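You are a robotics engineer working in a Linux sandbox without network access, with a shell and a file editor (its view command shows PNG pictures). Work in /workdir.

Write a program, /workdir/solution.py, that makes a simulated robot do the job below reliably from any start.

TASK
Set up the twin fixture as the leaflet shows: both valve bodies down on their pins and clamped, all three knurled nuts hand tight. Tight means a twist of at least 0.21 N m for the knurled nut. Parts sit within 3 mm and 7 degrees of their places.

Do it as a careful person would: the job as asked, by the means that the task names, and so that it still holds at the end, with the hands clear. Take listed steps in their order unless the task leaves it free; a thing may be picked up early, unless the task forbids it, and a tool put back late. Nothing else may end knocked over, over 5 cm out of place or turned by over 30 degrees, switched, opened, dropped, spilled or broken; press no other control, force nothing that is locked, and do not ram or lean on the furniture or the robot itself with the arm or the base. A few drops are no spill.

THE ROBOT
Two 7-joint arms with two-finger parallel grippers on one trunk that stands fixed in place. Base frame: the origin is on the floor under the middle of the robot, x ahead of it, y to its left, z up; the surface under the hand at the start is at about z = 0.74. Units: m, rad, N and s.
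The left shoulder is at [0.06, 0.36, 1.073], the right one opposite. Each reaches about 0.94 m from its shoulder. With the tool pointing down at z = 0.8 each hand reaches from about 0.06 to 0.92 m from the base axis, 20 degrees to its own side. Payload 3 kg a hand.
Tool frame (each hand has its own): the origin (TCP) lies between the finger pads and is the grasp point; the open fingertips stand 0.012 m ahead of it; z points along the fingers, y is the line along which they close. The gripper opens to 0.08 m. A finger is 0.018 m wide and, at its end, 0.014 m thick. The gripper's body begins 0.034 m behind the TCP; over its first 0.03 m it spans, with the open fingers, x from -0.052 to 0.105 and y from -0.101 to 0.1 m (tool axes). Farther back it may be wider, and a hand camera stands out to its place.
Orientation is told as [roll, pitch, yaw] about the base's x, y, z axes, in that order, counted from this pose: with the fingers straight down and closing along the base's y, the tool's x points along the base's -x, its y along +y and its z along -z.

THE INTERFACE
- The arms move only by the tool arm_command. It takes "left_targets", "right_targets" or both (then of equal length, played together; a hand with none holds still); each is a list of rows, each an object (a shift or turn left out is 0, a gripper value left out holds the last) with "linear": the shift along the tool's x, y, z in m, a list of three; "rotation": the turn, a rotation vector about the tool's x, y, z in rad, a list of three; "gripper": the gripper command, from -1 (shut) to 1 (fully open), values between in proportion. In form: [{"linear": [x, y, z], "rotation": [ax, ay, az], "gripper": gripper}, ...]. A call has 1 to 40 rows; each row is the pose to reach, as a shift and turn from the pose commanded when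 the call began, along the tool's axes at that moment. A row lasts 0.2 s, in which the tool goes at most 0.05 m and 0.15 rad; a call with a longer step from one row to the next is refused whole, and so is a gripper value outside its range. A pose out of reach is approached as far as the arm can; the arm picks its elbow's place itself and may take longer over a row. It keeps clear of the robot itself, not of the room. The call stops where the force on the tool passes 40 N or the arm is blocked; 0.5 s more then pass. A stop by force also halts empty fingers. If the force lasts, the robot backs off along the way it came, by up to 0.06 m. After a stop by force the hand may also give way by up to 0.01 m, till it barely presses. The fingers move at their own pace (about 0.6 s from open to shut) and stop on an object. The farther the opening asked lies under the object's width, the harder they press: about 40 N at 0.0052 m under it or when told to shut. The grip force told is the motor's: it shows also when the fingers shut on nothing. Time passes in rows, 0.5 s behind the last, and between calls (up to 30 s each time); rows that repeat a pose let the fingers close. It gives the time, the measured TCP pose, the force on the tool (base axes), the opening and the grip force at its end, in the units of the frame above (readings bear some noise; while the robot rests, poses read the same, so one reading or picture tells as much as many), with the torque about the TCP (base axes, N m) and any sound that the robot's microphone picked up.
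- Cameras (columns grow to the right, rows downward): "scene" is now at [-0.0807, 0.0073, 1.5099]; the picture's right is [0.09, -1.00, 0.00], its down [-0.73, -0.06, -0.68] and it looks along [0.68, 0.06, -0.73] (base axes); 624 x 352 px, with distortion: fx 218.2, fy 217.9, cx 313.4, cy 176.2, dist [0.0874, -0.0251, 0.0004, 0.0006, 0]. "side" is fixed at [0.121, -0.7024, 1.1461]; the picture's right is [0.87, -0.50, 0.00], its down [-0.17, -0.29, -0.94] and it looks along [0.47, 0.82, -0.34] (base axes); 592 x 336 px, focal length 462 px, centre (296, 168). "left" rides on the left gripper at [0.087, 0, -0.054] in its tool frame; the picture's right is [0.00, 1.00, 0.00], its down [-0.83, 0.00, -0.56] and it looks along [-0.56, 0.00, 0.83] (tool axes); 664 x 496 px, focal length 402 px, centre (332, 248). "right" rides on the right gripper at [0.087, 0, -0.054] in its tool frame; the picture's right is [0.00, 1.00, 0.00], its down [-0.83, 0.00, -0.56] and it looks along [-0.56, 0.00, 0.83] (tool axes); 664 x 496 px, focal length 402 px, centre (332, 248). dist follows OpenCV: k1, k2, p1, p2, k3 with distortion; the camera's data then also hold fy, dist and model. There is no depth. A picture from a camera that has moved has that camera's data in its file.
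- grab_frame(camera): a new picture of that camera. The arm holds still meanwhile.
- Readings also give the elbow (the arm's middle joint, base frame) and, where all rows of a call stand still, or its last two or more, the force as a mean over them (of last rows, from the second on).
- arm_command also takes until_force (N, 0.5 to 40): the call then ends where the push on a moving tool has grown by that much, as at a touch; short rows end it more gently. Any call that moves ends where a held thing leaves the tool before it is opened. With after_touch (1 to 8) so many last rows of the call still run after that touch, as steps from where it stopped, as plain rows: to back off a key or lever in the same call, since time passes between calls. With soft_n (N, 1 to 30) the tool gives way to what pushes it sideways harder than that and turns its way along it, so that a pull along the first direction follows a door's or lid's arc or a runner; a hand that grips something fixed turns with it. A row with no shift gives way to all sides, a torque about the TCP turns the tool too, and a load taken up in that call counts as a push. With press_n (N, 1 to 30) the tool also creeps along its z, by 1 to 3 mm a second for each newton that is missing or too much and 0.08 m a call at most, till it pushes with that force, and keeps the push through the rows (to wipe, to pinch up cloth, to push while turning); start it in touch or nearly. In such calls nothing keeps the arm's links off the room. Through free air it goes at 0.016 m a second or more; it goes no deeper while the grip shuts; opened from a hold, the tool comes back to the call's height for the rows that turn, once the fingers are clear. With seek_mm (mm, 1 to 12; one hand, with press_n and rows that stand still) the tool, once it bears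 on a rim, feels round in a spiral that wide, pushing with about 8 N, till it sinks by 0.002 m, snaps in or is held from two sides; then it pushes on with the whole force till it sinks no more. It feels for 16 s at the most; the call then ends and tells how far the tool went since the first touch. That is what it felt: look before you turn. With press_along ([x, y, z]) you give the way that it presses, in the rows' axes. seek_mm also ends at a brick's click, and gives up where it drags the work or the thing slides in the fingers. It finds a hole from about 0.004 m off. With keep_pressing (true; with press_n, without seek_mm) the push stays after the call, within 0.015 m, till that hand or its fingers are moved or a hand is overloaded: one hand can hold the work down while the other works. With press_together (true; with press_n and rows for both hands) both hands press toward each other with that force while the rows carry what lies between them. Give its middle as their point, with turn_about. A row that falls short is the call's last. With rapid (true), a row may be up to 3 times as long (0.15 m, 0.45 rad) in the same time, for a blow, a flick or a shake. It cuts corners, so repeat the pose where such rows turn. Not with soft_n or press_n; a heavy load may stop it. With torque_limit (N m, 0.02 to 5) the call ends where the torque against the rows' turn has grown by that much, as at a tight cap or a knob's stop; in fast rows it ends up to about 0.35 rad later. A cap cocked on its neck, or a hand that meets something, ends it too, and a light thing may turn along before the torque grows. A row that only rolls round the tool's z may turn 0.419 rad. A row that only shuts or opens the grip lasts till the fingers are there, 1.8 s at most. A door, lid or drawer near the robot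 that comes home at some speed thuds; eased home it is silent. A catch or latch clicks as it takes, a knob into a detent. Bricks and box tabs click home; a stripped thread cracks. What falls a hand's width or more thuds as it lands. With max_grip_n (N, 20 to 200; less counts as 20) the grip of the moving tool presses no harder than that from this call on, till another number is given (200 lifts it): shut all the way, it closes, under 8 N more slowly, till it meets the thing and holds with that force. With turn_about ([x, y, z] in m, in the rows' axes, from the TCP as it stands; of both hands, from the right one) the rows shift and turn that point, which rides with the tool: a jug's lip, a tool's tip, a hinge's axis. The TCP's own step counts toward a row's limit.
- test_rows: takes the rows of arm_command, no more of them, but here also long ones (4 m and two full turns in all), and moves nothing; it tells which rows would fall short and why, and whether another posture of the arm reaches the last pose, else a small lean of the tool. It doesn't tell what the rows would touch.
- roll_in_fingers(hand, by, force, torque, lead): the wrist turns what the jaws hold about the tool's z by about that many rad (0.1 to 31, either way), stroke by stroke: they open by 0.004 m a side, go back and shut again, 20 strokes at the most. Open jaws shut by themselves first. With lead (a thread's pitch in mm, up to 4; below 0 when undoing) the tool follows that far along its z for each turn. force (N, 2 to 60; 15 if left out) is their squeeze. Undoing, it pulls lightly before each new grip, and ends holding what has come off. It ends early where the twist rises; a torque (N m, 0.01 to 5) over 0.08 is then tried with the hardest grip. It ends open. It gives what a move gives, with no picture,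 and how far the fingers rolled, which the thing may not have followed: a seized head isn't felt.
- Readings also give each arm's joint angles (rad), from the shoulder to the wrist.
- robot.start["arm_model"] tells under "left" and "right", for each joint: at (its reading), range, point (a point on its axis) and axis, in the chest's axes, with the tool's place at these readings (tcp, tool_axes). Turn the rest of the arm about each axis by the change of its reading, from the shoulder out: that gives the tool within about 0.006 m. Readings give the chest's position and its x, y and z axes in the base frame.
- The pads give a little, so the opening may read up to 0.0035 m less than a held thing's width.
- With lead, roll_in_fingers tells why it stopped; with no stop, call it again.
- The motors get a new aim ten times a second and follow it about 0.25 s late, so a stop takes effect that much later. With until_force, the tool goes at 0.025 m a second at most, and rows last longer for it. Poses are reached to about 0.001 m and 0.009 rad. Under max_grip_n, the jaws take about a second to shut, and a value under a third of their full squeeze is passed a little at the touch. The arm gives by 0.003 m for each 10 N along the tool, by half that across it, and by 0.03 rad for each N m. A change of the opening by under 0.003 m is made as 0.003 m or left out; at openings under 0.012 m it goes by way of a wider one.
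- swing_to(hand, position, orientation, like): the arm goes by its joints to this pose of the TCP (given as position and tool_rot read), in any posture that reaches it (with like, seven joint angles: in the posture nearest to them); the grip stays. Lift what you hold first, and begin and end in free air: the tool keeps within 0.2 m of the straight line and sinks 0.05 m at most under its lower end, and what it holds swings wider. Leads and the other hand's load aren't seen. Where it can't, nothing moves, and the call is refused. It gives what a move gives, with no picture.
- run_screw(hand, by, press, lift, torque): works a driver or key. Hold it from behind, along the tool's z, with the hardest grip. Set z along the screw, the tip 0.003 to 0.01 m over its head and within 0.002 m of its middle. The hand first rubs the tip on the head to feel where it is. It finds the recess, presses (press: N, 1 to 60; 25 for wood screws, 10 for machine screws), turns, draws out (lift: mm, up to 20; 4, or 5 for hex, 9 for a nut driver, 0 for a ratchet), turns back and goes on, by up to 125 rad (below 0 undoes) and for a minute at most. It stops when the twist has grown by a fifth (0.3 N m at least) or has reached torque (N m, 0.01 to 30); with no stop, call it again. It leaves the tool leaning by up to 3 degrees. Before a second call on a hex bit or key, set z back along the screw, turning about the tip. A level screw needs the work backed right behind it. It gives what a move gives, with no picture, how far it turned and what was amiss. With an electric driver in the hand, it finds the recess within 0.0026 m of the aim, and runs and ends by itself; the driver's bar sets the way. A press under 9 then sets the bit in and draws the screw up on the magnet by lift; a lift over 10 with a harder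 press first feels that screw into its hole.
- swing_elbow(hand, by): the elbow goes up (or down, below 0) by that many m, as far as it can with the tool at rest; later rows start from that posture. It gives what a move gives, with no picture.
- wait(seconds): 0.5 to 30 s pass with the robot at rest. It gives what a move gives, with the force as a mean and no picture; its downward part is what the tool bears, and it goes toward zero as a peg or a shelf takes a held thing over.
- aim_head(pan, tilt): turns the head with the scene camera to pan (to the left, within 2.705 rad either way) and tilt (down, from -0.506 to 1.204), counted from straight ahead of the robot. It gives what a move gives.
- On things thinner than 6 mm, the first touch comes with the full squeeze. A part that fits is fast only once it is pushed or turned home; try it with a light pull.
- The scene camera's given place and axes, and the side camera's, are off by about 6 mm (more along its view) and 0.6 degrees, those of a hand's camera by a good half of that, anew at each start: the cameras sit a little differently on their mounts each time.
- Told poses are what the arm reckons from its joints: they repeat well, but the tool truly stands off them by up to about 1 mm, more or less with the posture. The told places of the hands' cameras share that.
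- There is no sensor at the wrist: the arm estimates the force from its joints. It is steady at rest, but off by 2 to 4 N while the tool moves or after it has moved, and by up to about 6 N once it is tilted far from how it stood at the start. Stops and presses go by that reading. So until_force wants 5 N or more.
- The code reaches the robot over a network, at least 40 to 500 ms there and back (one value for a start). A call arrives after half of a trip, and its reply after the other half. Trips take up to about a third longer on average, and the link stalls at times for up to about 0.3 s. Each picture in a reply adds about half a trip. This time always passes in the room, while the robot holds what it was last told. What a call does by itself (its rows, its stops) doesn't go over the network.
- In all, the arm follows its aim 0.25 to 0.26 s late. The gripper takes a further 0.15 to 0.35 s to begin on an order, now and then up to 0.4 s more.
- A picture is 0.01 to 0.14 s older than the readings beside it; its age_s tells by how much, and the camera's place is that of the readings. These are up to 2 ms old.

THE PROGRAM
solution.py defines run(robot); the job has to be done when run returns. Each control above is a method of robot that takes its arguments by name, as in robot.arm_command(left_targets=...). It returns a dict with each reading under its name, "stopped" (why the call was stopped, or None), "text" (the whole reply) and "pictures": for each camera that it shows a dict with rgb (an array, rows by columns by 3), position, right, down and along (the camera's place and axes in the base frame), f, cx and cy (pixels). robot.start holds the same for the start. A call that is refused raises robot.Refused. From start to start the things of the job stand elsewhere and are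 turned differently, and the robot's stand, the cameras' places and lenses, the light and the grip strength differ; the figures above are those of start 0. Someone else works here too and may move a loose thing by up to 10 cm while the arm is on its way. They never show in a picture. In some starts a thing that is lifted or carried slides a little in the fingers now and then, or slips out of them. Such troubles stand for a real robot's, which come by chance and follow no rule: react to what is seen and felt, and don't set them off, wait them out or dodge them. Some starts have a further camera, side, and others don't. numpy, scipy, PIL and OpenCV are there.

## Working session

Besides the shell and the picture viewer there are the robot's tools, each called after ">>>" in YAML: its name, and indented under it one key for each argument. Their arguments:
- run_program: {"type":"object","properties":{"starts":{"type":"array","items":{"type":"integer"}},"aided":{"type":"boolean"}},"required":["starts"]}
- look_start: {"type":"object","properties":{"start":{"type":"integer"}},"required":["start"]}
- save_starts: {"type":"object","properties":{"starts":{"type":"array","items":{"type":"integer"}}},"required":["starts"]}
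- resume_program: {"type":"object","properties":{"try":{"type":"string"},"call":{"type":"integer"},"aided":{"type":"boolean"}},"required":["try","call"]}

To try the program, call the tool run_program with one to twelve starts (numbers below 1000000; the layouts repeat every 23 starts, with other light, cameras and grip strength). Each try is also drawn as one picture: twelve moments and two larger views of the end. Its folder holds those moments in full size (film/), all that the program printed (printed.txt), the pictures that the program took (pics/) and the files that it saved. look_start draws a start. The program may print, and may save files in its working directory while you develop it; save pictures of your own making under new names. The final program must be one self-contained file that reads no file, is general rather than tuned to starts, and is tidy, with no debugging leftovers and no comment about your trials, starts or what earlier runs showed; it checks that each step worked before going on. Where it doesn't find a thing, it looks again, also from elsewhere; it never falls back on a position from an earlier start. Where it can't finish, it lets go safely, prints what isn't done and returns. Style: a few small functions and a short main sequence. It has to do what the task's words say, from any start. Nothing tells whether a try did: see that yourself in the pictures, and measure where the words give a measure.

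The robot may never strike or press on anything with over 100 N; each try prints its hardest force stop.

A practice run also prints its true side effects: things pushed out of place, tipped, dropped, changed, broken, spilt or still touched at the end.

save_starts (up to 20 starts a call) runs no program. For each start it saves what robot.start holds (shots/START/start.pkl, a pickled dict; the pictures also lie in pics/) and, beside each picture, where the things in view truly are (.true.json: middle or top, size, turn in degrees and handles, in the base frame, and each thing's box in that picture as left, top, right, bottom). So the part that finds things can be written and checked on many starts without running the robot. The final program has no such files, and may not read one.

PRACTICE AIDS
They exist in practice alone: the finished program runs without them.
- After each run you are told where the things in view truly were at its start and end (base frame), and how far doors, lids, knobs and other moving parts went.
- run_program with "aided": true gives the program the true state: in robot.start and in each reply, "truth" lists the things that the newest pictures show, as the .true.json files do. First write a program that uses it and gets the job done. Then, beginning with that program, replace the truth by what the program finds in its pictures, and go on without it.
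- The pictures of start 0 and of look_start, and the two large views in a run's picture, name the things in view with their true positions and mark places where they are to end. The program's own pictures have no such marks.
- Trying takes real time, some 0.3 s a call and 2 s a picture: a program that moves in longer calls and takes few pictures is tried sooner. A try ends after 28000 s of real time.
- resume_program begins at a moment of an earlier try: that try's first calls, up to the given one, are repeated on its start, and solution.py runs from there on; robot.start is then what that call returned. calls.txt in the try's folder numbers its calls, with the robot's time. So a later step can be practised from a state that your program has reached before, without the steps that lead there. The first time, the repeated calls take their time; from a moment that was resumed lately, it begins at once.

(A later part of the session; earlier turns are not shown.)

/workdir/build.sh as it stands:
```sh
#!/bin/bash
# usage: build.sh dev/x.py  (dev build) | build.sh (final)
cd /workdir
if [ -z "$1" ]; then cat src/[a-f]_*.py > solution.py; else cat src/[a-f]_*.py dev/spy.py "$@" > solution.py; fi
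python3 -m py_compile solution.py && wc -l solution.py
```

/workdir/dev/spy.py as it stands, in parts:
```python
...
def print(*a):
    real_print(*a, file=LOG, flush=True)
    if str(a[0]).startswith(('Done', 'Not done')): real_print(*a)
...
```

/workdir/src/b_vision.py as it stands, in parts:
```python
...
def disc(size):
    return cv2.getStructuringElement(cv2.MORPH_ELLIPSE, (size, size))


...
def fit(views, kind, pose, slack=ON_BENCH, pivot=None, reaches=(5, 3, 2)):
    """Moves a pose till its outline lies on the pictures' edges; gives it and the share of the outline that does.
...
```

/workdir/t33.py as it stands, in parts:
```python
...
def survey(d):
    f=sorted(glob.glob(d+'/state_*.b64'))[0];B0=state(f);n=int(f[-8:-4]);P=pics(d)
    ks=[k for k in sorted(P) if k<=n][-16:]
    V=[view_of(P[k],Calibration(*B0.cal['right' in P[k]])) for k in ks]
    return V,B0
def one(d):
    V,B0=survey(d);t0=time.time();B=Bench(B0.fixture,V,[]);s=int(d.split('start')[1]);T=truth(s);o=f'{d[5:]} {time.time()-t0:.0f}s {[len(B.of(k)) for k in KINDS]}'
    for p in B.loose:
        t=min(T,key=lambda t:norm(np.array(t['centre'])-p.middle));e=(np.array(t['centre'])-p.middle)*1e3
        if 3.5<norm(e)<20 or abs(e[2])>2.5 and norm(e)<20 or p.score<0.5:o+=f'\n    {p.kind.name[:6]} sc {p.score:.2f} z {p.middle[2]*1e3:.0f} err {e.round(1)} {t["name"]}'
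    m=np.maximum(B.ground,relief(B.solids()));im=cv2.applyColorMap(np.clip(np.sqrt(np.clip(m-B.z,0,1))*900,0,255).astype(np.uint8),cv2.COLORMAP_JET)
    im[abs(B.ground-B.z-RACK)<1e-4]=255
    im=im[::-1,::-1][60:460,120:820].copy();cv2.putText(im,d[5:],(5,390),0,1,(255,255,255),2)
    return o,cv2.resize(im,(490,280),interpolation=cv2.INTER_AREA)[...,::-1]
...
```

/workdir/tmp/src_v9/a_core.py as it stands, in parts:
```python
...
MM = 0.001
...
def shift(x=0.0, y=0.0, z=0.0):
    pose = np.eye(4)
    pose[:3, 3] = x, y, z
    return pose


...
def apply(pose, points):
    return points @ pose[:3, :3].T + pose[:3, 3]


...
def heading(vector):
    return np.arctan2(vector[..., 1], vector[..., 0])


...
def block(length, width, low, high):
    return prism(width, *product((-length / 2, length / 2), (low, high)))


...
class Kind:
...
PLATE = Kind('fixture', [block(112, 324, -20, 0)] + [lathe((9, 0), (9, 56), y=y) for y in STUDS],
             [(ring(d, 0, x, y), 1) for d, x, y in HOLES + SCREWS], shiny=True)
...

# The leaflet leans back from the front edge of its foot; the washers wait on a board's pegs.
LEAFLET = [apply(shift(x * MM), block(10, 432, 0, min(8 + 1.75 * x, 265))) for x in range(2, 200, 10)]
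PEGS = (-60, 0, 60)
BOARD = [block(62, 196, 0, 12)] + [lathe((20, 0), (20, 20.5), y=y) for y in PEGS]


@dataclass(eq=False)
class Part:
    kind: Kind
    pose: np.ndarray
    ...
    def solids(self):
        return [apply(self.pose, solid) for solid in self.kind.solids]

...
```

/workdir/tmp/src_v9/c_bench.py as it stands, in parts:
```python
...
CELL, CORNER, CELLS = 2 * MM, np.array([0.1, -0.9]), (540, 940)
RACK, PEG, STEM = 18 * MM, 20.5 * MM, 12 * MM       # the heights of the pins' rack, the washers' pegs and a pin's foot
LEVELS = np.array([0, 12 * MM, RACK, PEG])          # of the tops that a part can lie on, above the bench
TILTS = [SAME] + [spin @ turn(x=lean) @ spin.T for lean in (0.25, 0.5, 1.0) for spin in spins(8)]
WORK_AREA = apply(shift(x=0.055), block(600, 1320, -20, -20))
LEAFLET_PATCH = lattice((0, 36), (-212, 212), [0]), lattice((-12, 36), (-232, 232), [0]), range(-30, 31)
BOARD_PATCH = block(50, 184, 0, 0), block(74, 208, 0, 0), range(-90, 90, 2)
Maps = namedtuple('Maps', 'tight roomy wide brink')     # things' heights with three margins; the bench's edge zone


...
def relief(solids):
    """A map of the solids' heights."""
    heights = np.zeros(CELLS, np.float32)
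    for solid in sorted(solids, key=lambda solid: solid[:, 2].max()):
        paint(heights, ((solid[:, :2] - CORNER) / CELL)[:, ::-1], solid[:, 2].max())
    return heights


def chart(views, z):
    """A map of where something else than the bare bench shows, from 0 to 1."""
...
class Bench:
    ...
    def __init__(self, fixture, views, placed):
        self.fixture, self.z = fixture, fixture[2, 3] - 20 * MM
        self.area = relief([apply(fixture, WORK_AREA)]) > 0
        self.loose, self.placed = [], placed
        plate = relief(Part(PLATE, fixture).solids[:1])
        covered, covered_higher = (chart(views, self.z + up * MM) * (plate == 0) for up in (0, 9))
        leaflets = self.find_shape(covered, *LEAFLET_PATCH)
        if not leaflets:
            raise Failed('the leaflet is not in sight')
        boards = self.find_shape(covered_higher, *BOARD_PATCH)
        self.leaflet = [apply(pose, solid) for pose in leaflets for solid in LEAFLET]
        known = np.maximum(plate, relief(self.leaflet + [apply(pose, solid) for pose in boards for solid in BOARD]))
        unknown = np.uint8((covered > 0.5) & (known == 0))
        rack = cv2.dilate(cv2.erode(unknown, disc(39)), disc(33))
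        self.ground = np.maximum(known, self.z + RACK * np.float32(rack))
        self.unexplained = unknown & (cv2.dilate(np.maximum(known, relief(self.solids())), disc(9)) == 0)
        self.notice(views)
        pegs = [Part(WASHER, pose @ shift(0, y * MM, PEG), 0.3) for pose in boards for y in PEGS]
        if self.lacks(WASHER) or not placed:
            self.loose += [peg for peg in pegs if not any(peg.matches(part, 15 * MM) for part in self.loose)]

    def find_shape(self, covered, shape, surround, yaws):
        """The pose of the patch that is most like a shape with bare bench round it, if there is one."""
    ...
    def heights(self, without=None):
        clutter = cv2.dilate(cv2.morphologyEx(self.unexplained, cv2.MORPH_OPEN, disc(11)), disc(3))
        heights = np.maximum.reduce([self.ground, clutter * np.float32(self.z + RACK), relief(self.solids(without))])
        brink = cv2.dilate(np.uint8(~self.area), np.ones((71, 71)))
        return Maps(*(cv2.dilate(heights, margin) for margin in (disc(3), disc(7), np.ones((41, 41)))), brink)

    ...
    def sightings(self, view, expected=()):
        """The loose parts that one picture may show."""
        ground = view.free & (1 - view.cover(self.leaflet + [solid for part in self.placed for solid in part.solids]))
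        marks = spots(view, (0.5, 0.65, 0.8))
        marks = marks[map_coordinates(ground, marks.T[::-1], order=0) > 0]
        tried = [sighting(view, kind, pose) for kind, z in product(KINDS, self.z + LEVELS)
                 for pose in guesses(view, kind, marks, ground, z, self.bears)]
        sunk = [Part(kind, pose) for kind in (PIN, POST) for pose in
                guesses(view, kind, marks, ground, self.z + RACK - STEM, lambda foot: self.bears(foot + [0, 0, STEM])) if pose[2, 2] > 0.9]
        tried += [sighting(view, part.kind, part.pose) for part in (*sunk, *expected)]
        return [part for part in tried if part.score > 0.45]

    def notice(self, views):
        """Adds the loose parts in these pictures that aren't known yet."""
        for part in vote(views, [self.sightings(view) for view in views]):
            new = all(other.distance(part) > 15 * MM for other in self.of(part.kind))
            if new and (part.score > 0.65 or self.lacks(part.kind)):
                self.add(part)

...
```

```bash
cd /workdir && cat > t70.py <<'E'
from t33 import *
STAND=Kind('pin stand',[block(100,180,0,18)],[(block(100,180,18,18),1)],shiny=True)
def one(d):
    V,B=survey(d);plate=relief(Part(PLATE,B.fixture).solids[:1]);ch=chart(V,B.z+9*MM)*(plate==0);c0=chart(V,B.z)*(plate==0)
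    boards=B.find_shape(ch,*BOARD_PATCH);known=relief(B.leaflet+[apply(p,s) for p in boards for s in BOARD])
    f=lambda p:f'{p[0,3]*1e3:.0f} {p[1,3]*1e3:.0f} {np.degrees(heading(p[:3,0])):.0f}'
    o=f'{d[5:8]}_{d[14:]}:'
    for c in (ch,):
        r=B.find_shape(c*(known==0),block(100,180,0,0),block(124,204,0,0),range(-90,90,2))
        if not r:o+=' none';continue
        fits=[fit(V,STAND,r[0]@shift(0,y*MM),reaches=(8,4,2)) for y in (0,-8,8)]
        p,s=max(fits,key=lambda e:e[1])
        o+=f' {f(r[0])} > {f(p)} {s:.1f} ({fits[0][1]:.1f})'
    return o
if __name__=='__main__':
    D=sorted(glob.glob('runs/02[23]_*')+[x for x in glob.glob('runs/019_*') if '110' not in x]+glob.glob('runs/018_*'),key=lambda d:int(d.split('start')[1])%23)
    R=Pool(2).map(one,D)
    for k in range(23):print(k,' | '.join(r for d,r in zip(D,R) if int(d.split('start')[1])%23==k))
E
time python3 t70.py 2>&1 | tail -30
```

```text
0 022_115: 680 414 0 > 680 415 -0 0.9 (0.9) | 018_0: 682 414 0 > 681 414 -0 0.9 (0.9)
1 022_116: 730 314 0 > 729 314 -0 0.9 (0.9)
2 022_117: 630 266 0 > 629 265 -0 0.9 (0.9)
3 022_118: 630 514 0 > 630 514 -0 0.9 (0.9) | 018_3: 630 516 0 > 629 514 0 0.7 (0.7)
4 022_119: 682 366 0 > 681 365 -0 0.8 (0.8)
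5 022_120: 682 364 0 > 680 364 0 0.9 (0.9) | 018_5: 680 364 0 > 680 364 -0 0.9 (0.9)
6 022_121: 626 310 2 > 625 310 2 1.0 (1.0)
7 023_122: 678 466 0 > 678 466 0 0.9 (0.9)
8 023_123: 630 364 0 > 630 365 -0 0.8 (0.8) | 019_100: 630 364 0 > 630 365 0 0.9 (0.9) | 018_8: 630 364 0 > 630 365 -0 0.9 (0.9)
9 023_124: 732 364 0 > 730 365 0 0.9 (0.9) | 019_101: 732 364 0 > 730 364 0 0.9 (0.9)
10 023_125: 582 314 0 > 581 314 -0 0.8 (0.8) | 019_102: 582 316 0 > 581 315 -0 0.8 (0.8)
11 023_126: 688 440 30 > 687 440 29 0.8 (0.8) | 019_103: 688 438 30 > 687 439 29 0.8 (0.8) | 018_11: 688 438 30 > 687 439 29 0.9 (0.9)
12 023_127: 580 364 0 > 581 364 -0 0.9 (0.9) | 019_104: 580 364 0 > 580 365 0 0.9 (0.9) | 018_12: 580 364 0 > 580 364 -0 1.0 (1.0)
13 023_128: 632 314 0 > 630 313 -0 0.9 (0.9) | 019_105: 632 314 0 > 630 314 -0 0.9 (0.9)
14 023_129: 680 464 0 > 679 465 0 0.9 (0.9) | 019_106: 680 464 0 > 679 465 0 0.9 (0.9) | 018_14: 682 464 0 > 680 465 -0 1.0 (1.0)
15 022_107: 630 366 0 > 630 366 0 0.8 (0.8) | 023_130: 630 364 0 > 630 365 0 1.0 (0.9) | 019_107: 632 366 0 > 631 367 -0 0.7 (0.7)
16 023_131: 780 266 0 > 779 265 0 0.7 (0.7) | 019_108: 784 264 0 > 780 264 0 0.9 (0.9) | 018_16: 782 264 -2 > 780 263 -0 0.8 (0.8)
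17 023_132: 782 264 -2 > 781 264 -0 0.9 (0.9) | 019_109: 782 264 0 > 780 264 -0 0.9 (0.9)
18 022_110: 710 288 -10 > 708 289 -9 0.9 (0.9) | 018_18: 708 288 -10 > 707 290 -9 1.0 (1.0)
19 023_134: 732 414 0 > 730 415 -0 0.8 (0.8) | 019_111: 732 414 0 > 730 414 -0 0.9 (0.9)
20 022_112: 680 314 0 > 679 315 0 0.8 (0.8) | 018_20: 682 314 0 > 681 315 -0 0.8 (0.8)
21 022_113: 780 264 0 > 780 264 0 0.9 (0.9) | 018_21: 782 264 0 > 781 265 -0 0.8 (0.8)
22 022_114: 630 314 0 > 630 315 -0 0.9 (0.9) | 018_22: 630 314 0 > 629 314 0 0.9 (0.9)
real	3m49.874s
user	7m20.672s
sys	0m8.443s
```

```bash
cd /workdir && cp -r src tmp/src_v10 && python3 - <<'E'
p='src/c_bench.py';s=open(p).read()
old=s[s.index("        known = np.maximum(plate, relief(self.leaflet"):s.index("        self.notice(views)\n        pegs")]
new='''        known = np.maximum(plate, relief(self.leaflet + [apply(pose, solid) for pose in boards for solid in BOARD]))
        for pose in self.find_shape(covered_higher * (known == 0), *RACK_PATCH):
            known = np.maximum(known, relief(Part(RACK, *fit(views, RACK, pose, reaches=(8, 4, 2))).solids))
        self.ground = known.clip(self.z)
        self.unexplained = np.uint8(covered > 0.5) & (cv2.dilate(np.maximum(known, relief(self.solids())), disc(9)) == 0)
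'''
s=s.replace(old,new)
s=s.replace("""RACK, PEG, STEM = 18 * MM, 20.5 * MM, 12 * MM       # the heights of the pins' rack, the washers' pegs and a pin's foot
LEVELS = np.array([0, 12 * MM, RACK, PEG])          # of the tops that a part can lie on, above the bench
""","""PEG, STEM = 20.5 * MM, 12 * MM                      # the heights of the washers' pegs and of a pin's foot
LEVELS = np.array([0, 12 * MM, RACK.height, PEG])   # of the tops that a part can lie on, above the bench
""")
s=s.replace("self.z + RACK)","self.z + RACK.height)").replace("self.z + RACK - STEM","self.z + RACK.height - STEM")
s=s.replace("BOARD_PATCH = block(50, 184, 0, 0), block(74, 208, 0, 0), range(-90, 90, 2)\n","BOARD_PATCH = block(50, 184, 0, 0), block(74, 208, 0, 0), range(-90, 90, 2)\nRACK_PATCH = block(100, 180, 0, 0), block(124, 204, 0, 0), range(-90, 90, 2)\n")
open(p,'w').write(s)
p='src/a_core.py';s=open(p).read()
s=s.replace("# The leaflet leans back from the front edge of its foot; the washers wait on a board's pegs.","# The leaflet leans back from the front edge of its foot; washers wait on a board's pegs, pins and posts in a rack.")
s=s.replace("for y in PEGS]\n\n\n@dataclass(eq=False)\nclass Part","for y in PEGS]\nRACK = Kind('rack', [block(100, 180, 0, 18)], [(block(100, 180, 18, 18), 1)], shiny=True)\n\n\n@dataclass(eq=False)\nclass Part")
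open(p,'w').write(s)
E
grep -n "RACK" src/*.py; head -20 t16.py; sed -i 's/B.z-RACK)/B.z-RACK.height)/' t33.py; grep -ln "RACK" t*.py
```

```text
src/a_core.py:192:RACK = Kind('rack', [block(100, 180, 0, 18)], [(block(100, 180, 18, 18), 1)], shiny=True)
src/c_bench.py:7:LEVELS = np.array([0, 12 * MM, RACK.height, PEG])   # of the tops that a part can lie on, above the bench
src/c_bench.py:12:RACK_PATCH = block(100, 180, 0, 0), block(124, 204, 0, 0), range(-90, 90, 2)
src/c_bench.py:55:        for pose in self.find_shape(covered_higher * (known == 0), *RACK_PATCH):
src/c_bench.py:56:            known = np.maximum(known, relief(Part(RACK, *fit(views, RACK, pose, reaches=(8, 4, 2))).solids))
src/c_bench.py:83:        heights = np.maximum.reduce([self.ground, clutter * np.float32(self.z + RACK.height), relief(self.solids(without))])
src/c_bench.py:115:                guesses(view, kind, marks, ground, self.z + RACK.height - STEM, lambda foot: self.bears(foot + [0, 0, STEM])) if pose[2, 2] > 0.9]
from t14 import *
import zlib,base64
def state(path):
    d=pickle.loads(zlib.decompress(base64.b64decode(open(path).read())));B=Bench.__new__(Bench);B.__dict__=d;d.setdefault('unexplained',np.zeros(CELLS,np.uint8))
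    B.loose=[Part(KINDS[k],p,sc) for k,p,sc in B.loose];B.placed=[Part(KINDS[k],p,sc) for k,p,sc in B.placed];return B
def draw(B,out='tmp/o.png'):
    m=B.heights().tight;im=cv2.applyColorMap(np.clip(np.sqrt(np.clip(m-B.z,0,1))*700,0,255).astype(np.uint8),cv2.COLORMAP_JET)[::-1,::-1]
    cv2.imwrite(out,im)
if __name__=='__main__':
    B=state(sys.argv[1]);draw(B)
    print([(p.kind.name[:4],(p.middle*1e3).round(),round(p.score,2)) for p in B.loose])
    kind=STEPS[len(B.placed)][0];H=[Hand(R,'left'),Hand(R,'right')]
    for p in B.of(kind):
        maps=B.heights(without=p);tools,widths,costs=holds(kind)
        for h in H:
            P=(p.pose@variants(kind)@tools[:,None]);W=np.broadcast_to(widths[:,None],P.shape[:2]).ravel();P=P.reshape(-1,4,4)
            ok=np.isfinite(h.strain(P));print(h.name,ok.sum())
            f,r=h.room(P[ok],np.minimum(W[ok]+PLAY,OPEN),maps.tight,maps)
            o=np.argsort(-np.minimum(f,r))[:12]
            for i in o:
t33.py
```

```bash
cd /workdir && head -8 t14.py; cat lib0.py | head -30; ./build.sh dev/full.py; time python3 t33.py runs/023_* runs/022_start11[0-9] runs/022_start12* 2>&1 | tail -70
```

```text
from off import *
class R:
    start=pickle.load(open('shots/0/start.pkl','rb'))
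def desc(h,p):return f'({p[0,3]:.3f},{p[1,3]:.3f},{p[2,3]-.74:.3f}) yaw {np.degrees(wrap(yaw_of(p))):4.0f} pitch {np.degrees(np.arctan2(p[2,0],-p[2,2])):3.0f} st {h.stretch(p):.3f} w {wrap(yaw_of(p)-h.bearing(p)):.1f}'
def bench(s):
    f=f'tmp/bench_{s}.pkl'
    V,cal=load(s)
    if os.path.exists(f):
import numpy as np, cv2, pickle
from scipy.spatial.transform import Rotation as Rot
R0=np.diag([-1.,1,-1])
def rot_of(rpy): return Rot.from_euler('xyz',rpy).as_matrix()@R0
class Arm:
    def __init__(s,robot,name):
        s.r=robot;s.n=name;s.last=robot.start
        s.p=np.array(robot.start[name+'_position']);s.R=rot_of(robot.start[name+'_tool_rot'])
    def go(s,p,R=None,grip=None,step=0.045,hold=0,**kw):
        p=np.array(p,float);R=s.R if R is None else R
        d=s.R.T@(p-s.p); rv=Rot.from_matrix(s.R.T@R).as_rotvec()
        n=int(max(1,np.ceil(np.linalg.norm(d)/step),np.ceil(np.linalg.norm(rv)/0.14)))
        rows=[{'linear':list(d*(i+1)/n),'rotation':list(rv*(i+1)/n)} for i in range(n)]
        rows+= [dict(rows[-1]) for _ in range(hold)]
        if grip is not None:
            for r in rows:r['gripper']=grip
        o=s.r.arm_command(**{s.n+'_targets':rows},**kw)
        s.last=o
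        if o['stopped']:
            s.p=np.array(o[s.n+'_position']);s.R=rot_of(o[s.n+'_tool_rot'])
        else: s.p=p;s.R=R
        return o
1447 solution.py
    washer sc 0.30 z 763 err [-0.6 -0.7 -0.3] thick washer
023_start124 17s [4, 2, 2, 1, 2, 3, 3]
    washer sc 0.39 z 762 err [-1.   0.1  0.6] thick washer
    washer sc 0.30 z 762 err [-2.2 -0.   0.6] thick washer
    washer sc 0.30 z 762 err [-1.  -0.   0.6] thick washer
023_start125 17s [4, 2, 2, 1, 2, 3, 3]
    washer sc 0.45 z 763 err [-0.4  0.5  0.1] thick washer
    washer sc 0.38 z 763 err [-1.1  0.2  0.1] thick washer
023_start126 16s [4, 2, 2, 1, 2, 3, 3]
    washer sc 0.30 z 763 err [ 1.3 -1.3  0.4] thick washer
    washer sc 0.30 z 763 err [ 2.  -1.   0.4] thick washer
    washer sc 0.30 z 763 err [ 1.7 -0.7  0.4] thick washer
023_start127 16s [4, 2, 2, 1, 2, 3, 3]
023_start128 18s [4, 2, 2, 1, 2, 3, 3]
023_start129 18s [4, 2, 2, 1, 2, 3, 3]
    washer sc 0.46 z 763 err [-0.2 -0.6  0.3] thick washer
    washer sc 0.38 z 763 err [-0.3 -0.4  0.3] thick washer
    washer sc 0.30 z 763 err [0.  0.  0.3] thick washer
023_start130 17s [4, 2, 2, 1, 2, 3, 3]
    washer sc 0.48 z 763 err [-0.3 -0.4  0.2] thick washer
    washer sc 0.47 z 763 err [-0.5 -0.1  0.2] thick washer
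    washer sc 0.46 z 763 err [-1.8 -2.5  0.2] thick washer
023_start131 17s [4, 2, 2, 1, 2, 3, 3]
    washer sc 0.45 z 762 err [-3.1 -0.2  1.1] thick washer
    washer sc 0.26 z 762 err [-3.1 -0.1  1.1] thick washer
    washer sc 0.25 z 762 err [-2.2 -0.6  1.1] thick washer
023_start132 17s [4, 2, 2, 1, 2, 3, 3]
    washer sc 0.32 z 763 err [ 0.1 -0.2 -0.4] thick washer
    washer sc 0.31 z 763 err [-0.2  0.3 -0.4] thick washer
    washer sc 0.30 z 763 err [ 0.4 -0.7 -0.4] thick washer
023_start134 17s [4, 2, 2, 1, 2, 3, 3]
    washer sc 0.39 z 762 err [-1.8 -0.3  0.8] thick washer
    washer sc 0.26 z 762 err [-4.  -1.9  0.8] thick washer
    washer sc 0.30 z 762 err [-3.5 -2.3  0.8] thick washer
022_start110 19s [4, 2, 2, 1, 2, 3, 3]
    washer sc 0.30 z 763 err [ 0.5 -0.6 -0.5] thick washer
022_start112 20s [4, 2, 2, 1, 2, 4, 3]
    washer sc 0.36 z 763 err [ 0.3 -0.2  0.2] thick washer
    washer sc 0.29 z 742 err [-359.  -169.    14.7] locating pin
    washer sc 0.30 z 763 err [2.5 0.8 0.2] thick washer
022_start113 17s [4, 2, 2, 1, 2, 3, 3]
    washer sc 0.30 z 763 err [-1.2  0.9  0. ] thick washer
    washer sc 0.30 z 763 err [-1.  1.  0.] thick washer
    washer sc 0.30 z 763 err [-1.8  1.1  0. ] thick washer
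022_start114 17s [4, 2, 2, 1, 2, 3, 3]
022_start115 18s [4, 2, 2, 1, 2, 3, 3]
    washer sc 0.49 z 763 err [ 0.3 -0.   0.1] thick washer
    washer sc 0.46 z 763 err [0.5 1.7 0.1] thick washer
    washer sc 0.39 z 763 err [0.1 0.3 0.1] thick washer
022_start116 18s [4, 2, 2, 1, 2, 3, 3]
    washer sc 0.30 z 763 err [-0.2 -0.1 -0. ] thick washer
    washer sc 0.30 z 763 err [ 0.  0. -0.] thick washer
    washer sc 0.30 z 763 err [ 0.2  0.1 -0. ] thick washer
022_start117 16s [4, 2, 2, 1, 2, 3, 3]
    washer sc 0.37 z 763 err [ 1.2 -0.1 -0. ] thick washer
022_start118 15s [4, 2, 2, 1, 2, 3, 3]
    washer sc 0.50 z 763 err [-0.1 -0.3 -0.1] thick washer
    washer sc 0.35 z 763 err [-0.4 -0.1 -0.1] thick washer
    washer sc 0.30 z 763 err [-1.   0.  -0.1] thick washer
022_start119 14s [4, 2, 2, 1, 2, 3, 3]
    washer sc 0.34 z 763 err [-1.1 -1.5 -0.4] thick washer
    washer sc 0.30 z 763 err [-0.6 -1.6 -0.4] thick washer
022_start120 17s [4, 2, 2, 1, 2, 3, 3]
    washer sc 0.28 z 764 err [-0.7 -0.7 -0.7] thick washer
    washer sc 0.28 z 764 err [-0.   0.9 -0.7] thick washer
    washer sc 0.30 z 764 err [-0.4 -0.2 -0.7] thick washer
022_start121 16s [4, 2, 2, 1, 2, 3, 3]
    washer sc 0.47 z 762 err [-0.3  1.1  0.5] thick washer
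    washer sc 0.30 z 762 err [-0.7  0.8  0.5] thick washer
    washer sc 0.29 z 762 err [-0.7  0.5  0.5] thick washer
real	3m27.380s
user	6m37.506s
sys	0m4.526s
```

View /workdir/tmp/o.png

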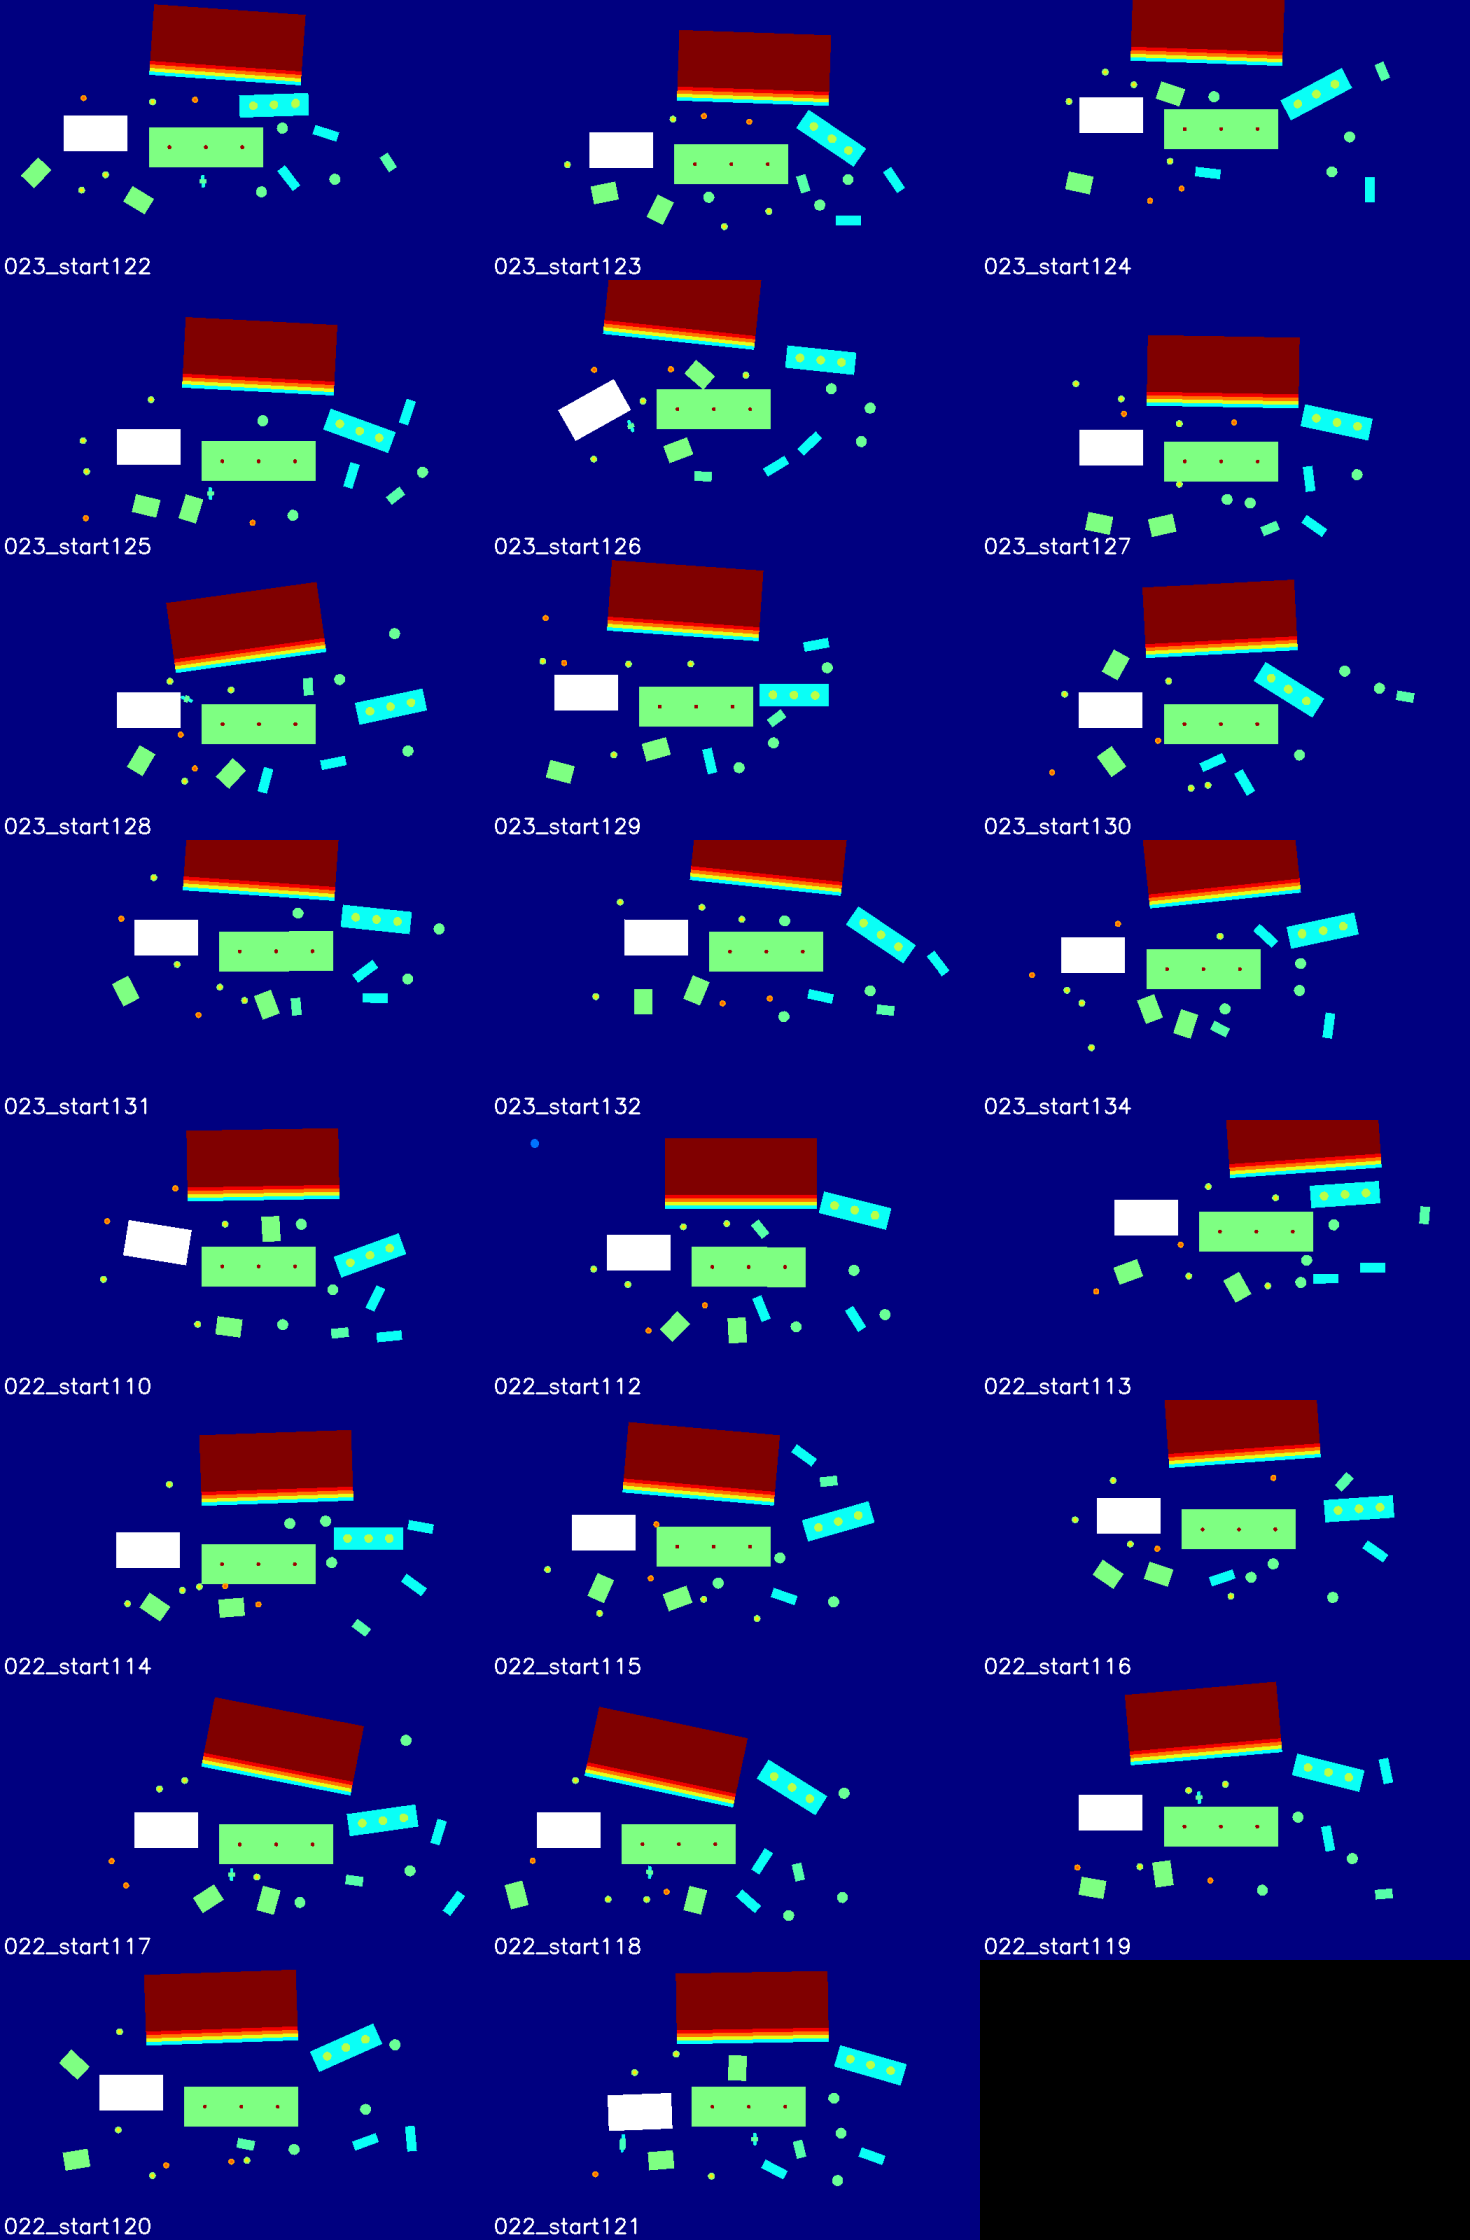

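```bash
cd /workdir && awk 'length>130{print FILENAME":"FNR": "$0}' src/*.py; echo; awk 'length>120' src/*.py | wc -l
```

```text
src/a_core.py:157:               grips=[(Y, 25.7, 0, 11, 7.5), (Y, 25.7, 0, 11, 11), (Y, 25.7, 14, 11, 8), (X, 47.7, 0, 11, 7.5), (Z, 17, 0, 8.5, 5)],
src/a_core.py:163:            grips=[(Y, 29.6, 0, 13.5, 4.5), (Y, 29.6, 0, 13.5, 8), (Y, 29.6, 0, 13.5, 11), (Z, 18.5, 0, 9.2, 7), (Y, 29.6, 0, 10.5, 11)],
src/a_core.py:176:             [(edge * [1, side, 1], -1) for edge in (lattice([9.2], [49.2], (-4, 8)), lattice((-5, 7), [48], [-6])) for side in (-1, 1)],
src/b_vision.py:93:         return {name: cv2.morphologyEx(mask.astype(np.uint8), cv2.MORPH_CLOSE, disc(3)) & self.free for name, mask in masks.items()}
src/b_vision.py:197:         kernel = sum(np.exp(2j * np.arctan2(y, x) - ((np.hypot(x, y) - radius) / 1.5) ** 2) / radius for radius in (size, 0.4 * size))
src/c_bench.py:79:         return [solid for part in [Part(PLATE, self.fixture)] + self.loose + self.placed if part is not without for solid in part.solids]
src/c_bench.py:115:                 guesses(view, kind, marks, ground, self.z + RACK.height - STEM, lambda foot: self.bears(foot + [0, 0, STEM])) if pose[2, 2] > 0.9]
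src/c_bench.py:144:             ground = view.free & (1 - view.cover([solid for part in known if part.kind.colour == kind.colour for solid in part.solids]))
src/d_arm.py:160:         return not self.note(self.robot.swing_to(hand=self.name, position=self.home[:3, 3].tolist(), orientation=[0, 0, 0], like=first))
src/d_arm.py:170:             toll = 2 * (maps.roomy[under] - maps.roomy.min()) + 0.03 * maps.brink[under] + 0.5 * (poses[:, 2, 3] + lift - maps.roomy.min())
src/d_arm.py:177:         ways = ([self.pose, first @ self.pose, last @ end, end] for first, last in product(ASIDES[:2 if load is None else None], repeat=2))
src/e_plan.py:34:     for (rank, (axis, width, x, z, depth)), turned, pitch in product(enumerate(kind.grips), spins(2 if kind.symmetry else 1), range(-180, 180, 5)):
src/e_plan.py:119:         move = min((by_way_of(Part(kind, resting(kind, spin @ rest, spot))) for spot in spots for spin in turns), key=lambda move: move.cost)
src/e_plan.py:130:     takes = np.array([shift(*low) @ spin @ shift(off - 9 * MM * np.sin(pitch), 0, 9 * MM * abs(np.sin(pitch))) @ turn(y=pitch) @ DOWN
src/e_plan.py:134:     cost += sum(crowding(hand, takes, share * widths, maps) for share in (0, 0.5, 1)) + np.where(widths < OPEN - 6 * MM, 0, np.inf)
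src/e_plan.py:140:         moves.append(Move(total[best], hand, part, goal, inv(takes[best]) @ part.pose, widths[best], takes[best], way @ takes[best], True))
src/f_job.py:37:         part = max([part] + [slid for slid in fits if slid.score > 0.55], key=lambda other: other.score - 20 * other.distance(expected))
src/f_job.py:52:     if apart(take, move.take) > 3 * MM and np.isinf(crowding(hand, raised(take, 2.5 * MM), move.width, bench.heights(without=part))):
src/f_job.py:213:                 views = self.visit(hand, [hand.lookout(np.r_[point[:2], PLATE_TOP], 0.26, 0.35, yaw) for yaw in (0.5, -0.5, -1.5)])
src/f_job.py:231:             hand, way = move.hand, [raised(move.take, HOVER), move.take, raised(move.take, HOVER), raised(move.give, HOVER), move.give]
src/f_job.py:297:         return f'Not done: {loose} of the nuts did not come tight.' if loose else 'Done: all parts are seated and the nuts are tight.'

53
```

```bash
cd /workdir && awk 'length>120 && length<=130{print FILENAME":"FNR": "$0}' src/*.py
```

```text
src/a_core.py:120:     grips: list = ()            # best first: the axis to close along, the width, the spot's x and z, its depth in the jaws
src/a_core.py:145:             grips=[(Y, 15.7, 0, 32, 7), (Y, 15.7, 0, 32, 10), (Y, 15.7, 0, 31, 11.5), (Y, 15.7, 0, 20, 7), (Z, 49, 4, 24.5, 6)],
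src/b_vision.py:137:     colours = np.stack([map_coordinates(view.rgb[..., c], probes.T[::-1], order=1, mode='nearest').T for c in range(3)], -1)
src/b_vision.py:139:     shades = np.dstack([(1 - kind.hue) * colours / np.sqrt(light.mean(1, keepdims=True)), 27 * kind.hue * colours / light])
src/b_vision.py:198:         likeness = np.maximum(likeness, cv2.filter2D(edge.real, -1, kernel.real) + cv2.filter2D(edge.imag, -1, kernel.imag))
src/b_vision.py:207:         for (a, b), (c, d) in product(combinations(holes[np.argsort(holes[:, 1])], 2), combinations(pattern[:len(HOLES)], 2)):
src/b_vision.py:223:     """The camera mount and the fixture's pose that agree best with these pictures of its holes and of the fingertips."""
src/b_vision.py:231:         return np.concatenate([((view.project(apply(pose, p)) - q) * n).sum(1) for pose, view, p, n, q in seen] + [x[:6] * 100])
src/b_vision.py:285:         for contour in cv2.findContours(view.masks[kind.colour] & ground, cv2.RETR_EXTERNAL, cv2.CHAIN_APPROX_SIMPLE)[0]:
src/b_vision.py:323:         return sum(scores) / sum(score > 0 or view.sees(apply(part.pose, part.kind.points)) for view, score in zip(views, scores))
src/c_bench.py:58:         self.unexplained = np.uint8(covered > 0.5) & (cv2.dilate(np.maximum(known, relief(self.solids())), disc(9)) == 0)
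src/c_bench.py:83:         heights = np.maximum.reduce([self.ground, clutter * np.float32(self.z + RACK.height), relief(self.solids(without))])
src/c_bench.py:134:             sunk = part.middle[2] - max(self.ground[cells(part.middle)], self.z) < np.ptp(kind.points, axis=0).min() / 2 - 3 * MM
src/c_bench.py:135:             fits_in = not sunk and all(part.distance(other) > 12 * MM and not other.encloses(part.middle) for other in known)
src/c_bench.py:137:             return Part(kind, part.pose, fits_in * shown * part.score * np.mean([colour_match(view, part) for view in views]))
src/c_bench.py:147:                       for pose in guesses(view, kind, marks, ground, z, lambda foot: foot[..., 2] < ceiling[cells(foot)])]
src/d_arm.py:39:         self.told_camera = CAMERA @ shift(z=slide if abs(slide) > MM else 0)        # less than that is the readings' noise
src/d_arm.py:121:             poses += [shift(*s[:3]) @ turn(z=s[3]) @ turn(*s[4:]) @ DOWN for s in np.linspace(start, end, count + 1)[1:]]
src/e_plan.py:37:         points, wider = np.vstack(solids), [solid for solid in solids if abs(solid[:, 1]).max() > (width / 2 + 0.3) * MM]
src/e_plan.py:103:     """The best move of a part to its seat or, as a detour, to a stopover that turns it upright or brings it within reach."""
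src/e_plan.py:113:         move.cost += 1 + min(link(hands, stop, seat, options, kind is NUT).cost, 100 - 50 * choice + 50 * stop.distance(seat))
src/e_plan.py:128:     low, reach = part.foot + [0, 0, max(MM, np.ptp(points[:, 2]) - 37 * MM)], max(6 * MM, 0.35 * np.ptp(part.kind.points[:, 0]))
src/e_plan.py:138:         total = cost + hand.strain(way @ takes) + crowding(hand, way @ takes, widths, maps) + 20 * norm(spot - part.foot)
src/f_job.py:8: PECKS = [SAME] * 2 + [shift(radius * MM * np.sin(angle), radius * MM * np.cos(angle)) @ turn(z=0.017 * np.sin(2 * angle))
src/f_job.py:31:     pads, expected = shift(*(view.tool @ shift(z=4 * MM))[:3, 3]) @ turn(z=yaw_of(view.tool)), Part(kind, view.tool @ held)
src/f_job.py:34:         slides = [pads @ shift(z=up * MM) @ turn(y=tilt) @ inv(pads) for up, tilt in product((2, 0, -3, -6), (-0.15, 0, 0.15))]
src/f_job.py:42:     part = Part(seat.kind, *fit([view], seat.kind, seat.pose, (2 * MM, 2 * MM, 0.4 * MM, 0.01, 0.01, 0.03), reaches=(6, 3, 2)))
src/f_job.py:146:         self.hand, self.bench, self.placed, self.mishaps, self.asides = self.hands[0], None, [], [], cycle((0, 0.03, 0.06))
src/f_job.py:164:             hand.travel(raised(pose, max(20 * MM - min(hand.room(pose, OPEN, maps.roomy, maps)), 0)), maps, opening=OPEN)
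src/f_job.py:187:         return {hand: self.visit(hand, [tool_pose((x - aside, (y - aside) * hand.side, 1.1), 0, pitch) for x, y, pitch in TOUR])
src/f_job.py:194:         plate, holes = max((find_plate(view, PLATE_TOP) for view in sum(views.values(), [])), key=lambda entry: entry[1])
src/f_job.py:265:         return seated(move.hand.look(), seat) or self.search(seat, seat.kind, [seat.middle]) or self.bench.lacks(seat.kind)
```

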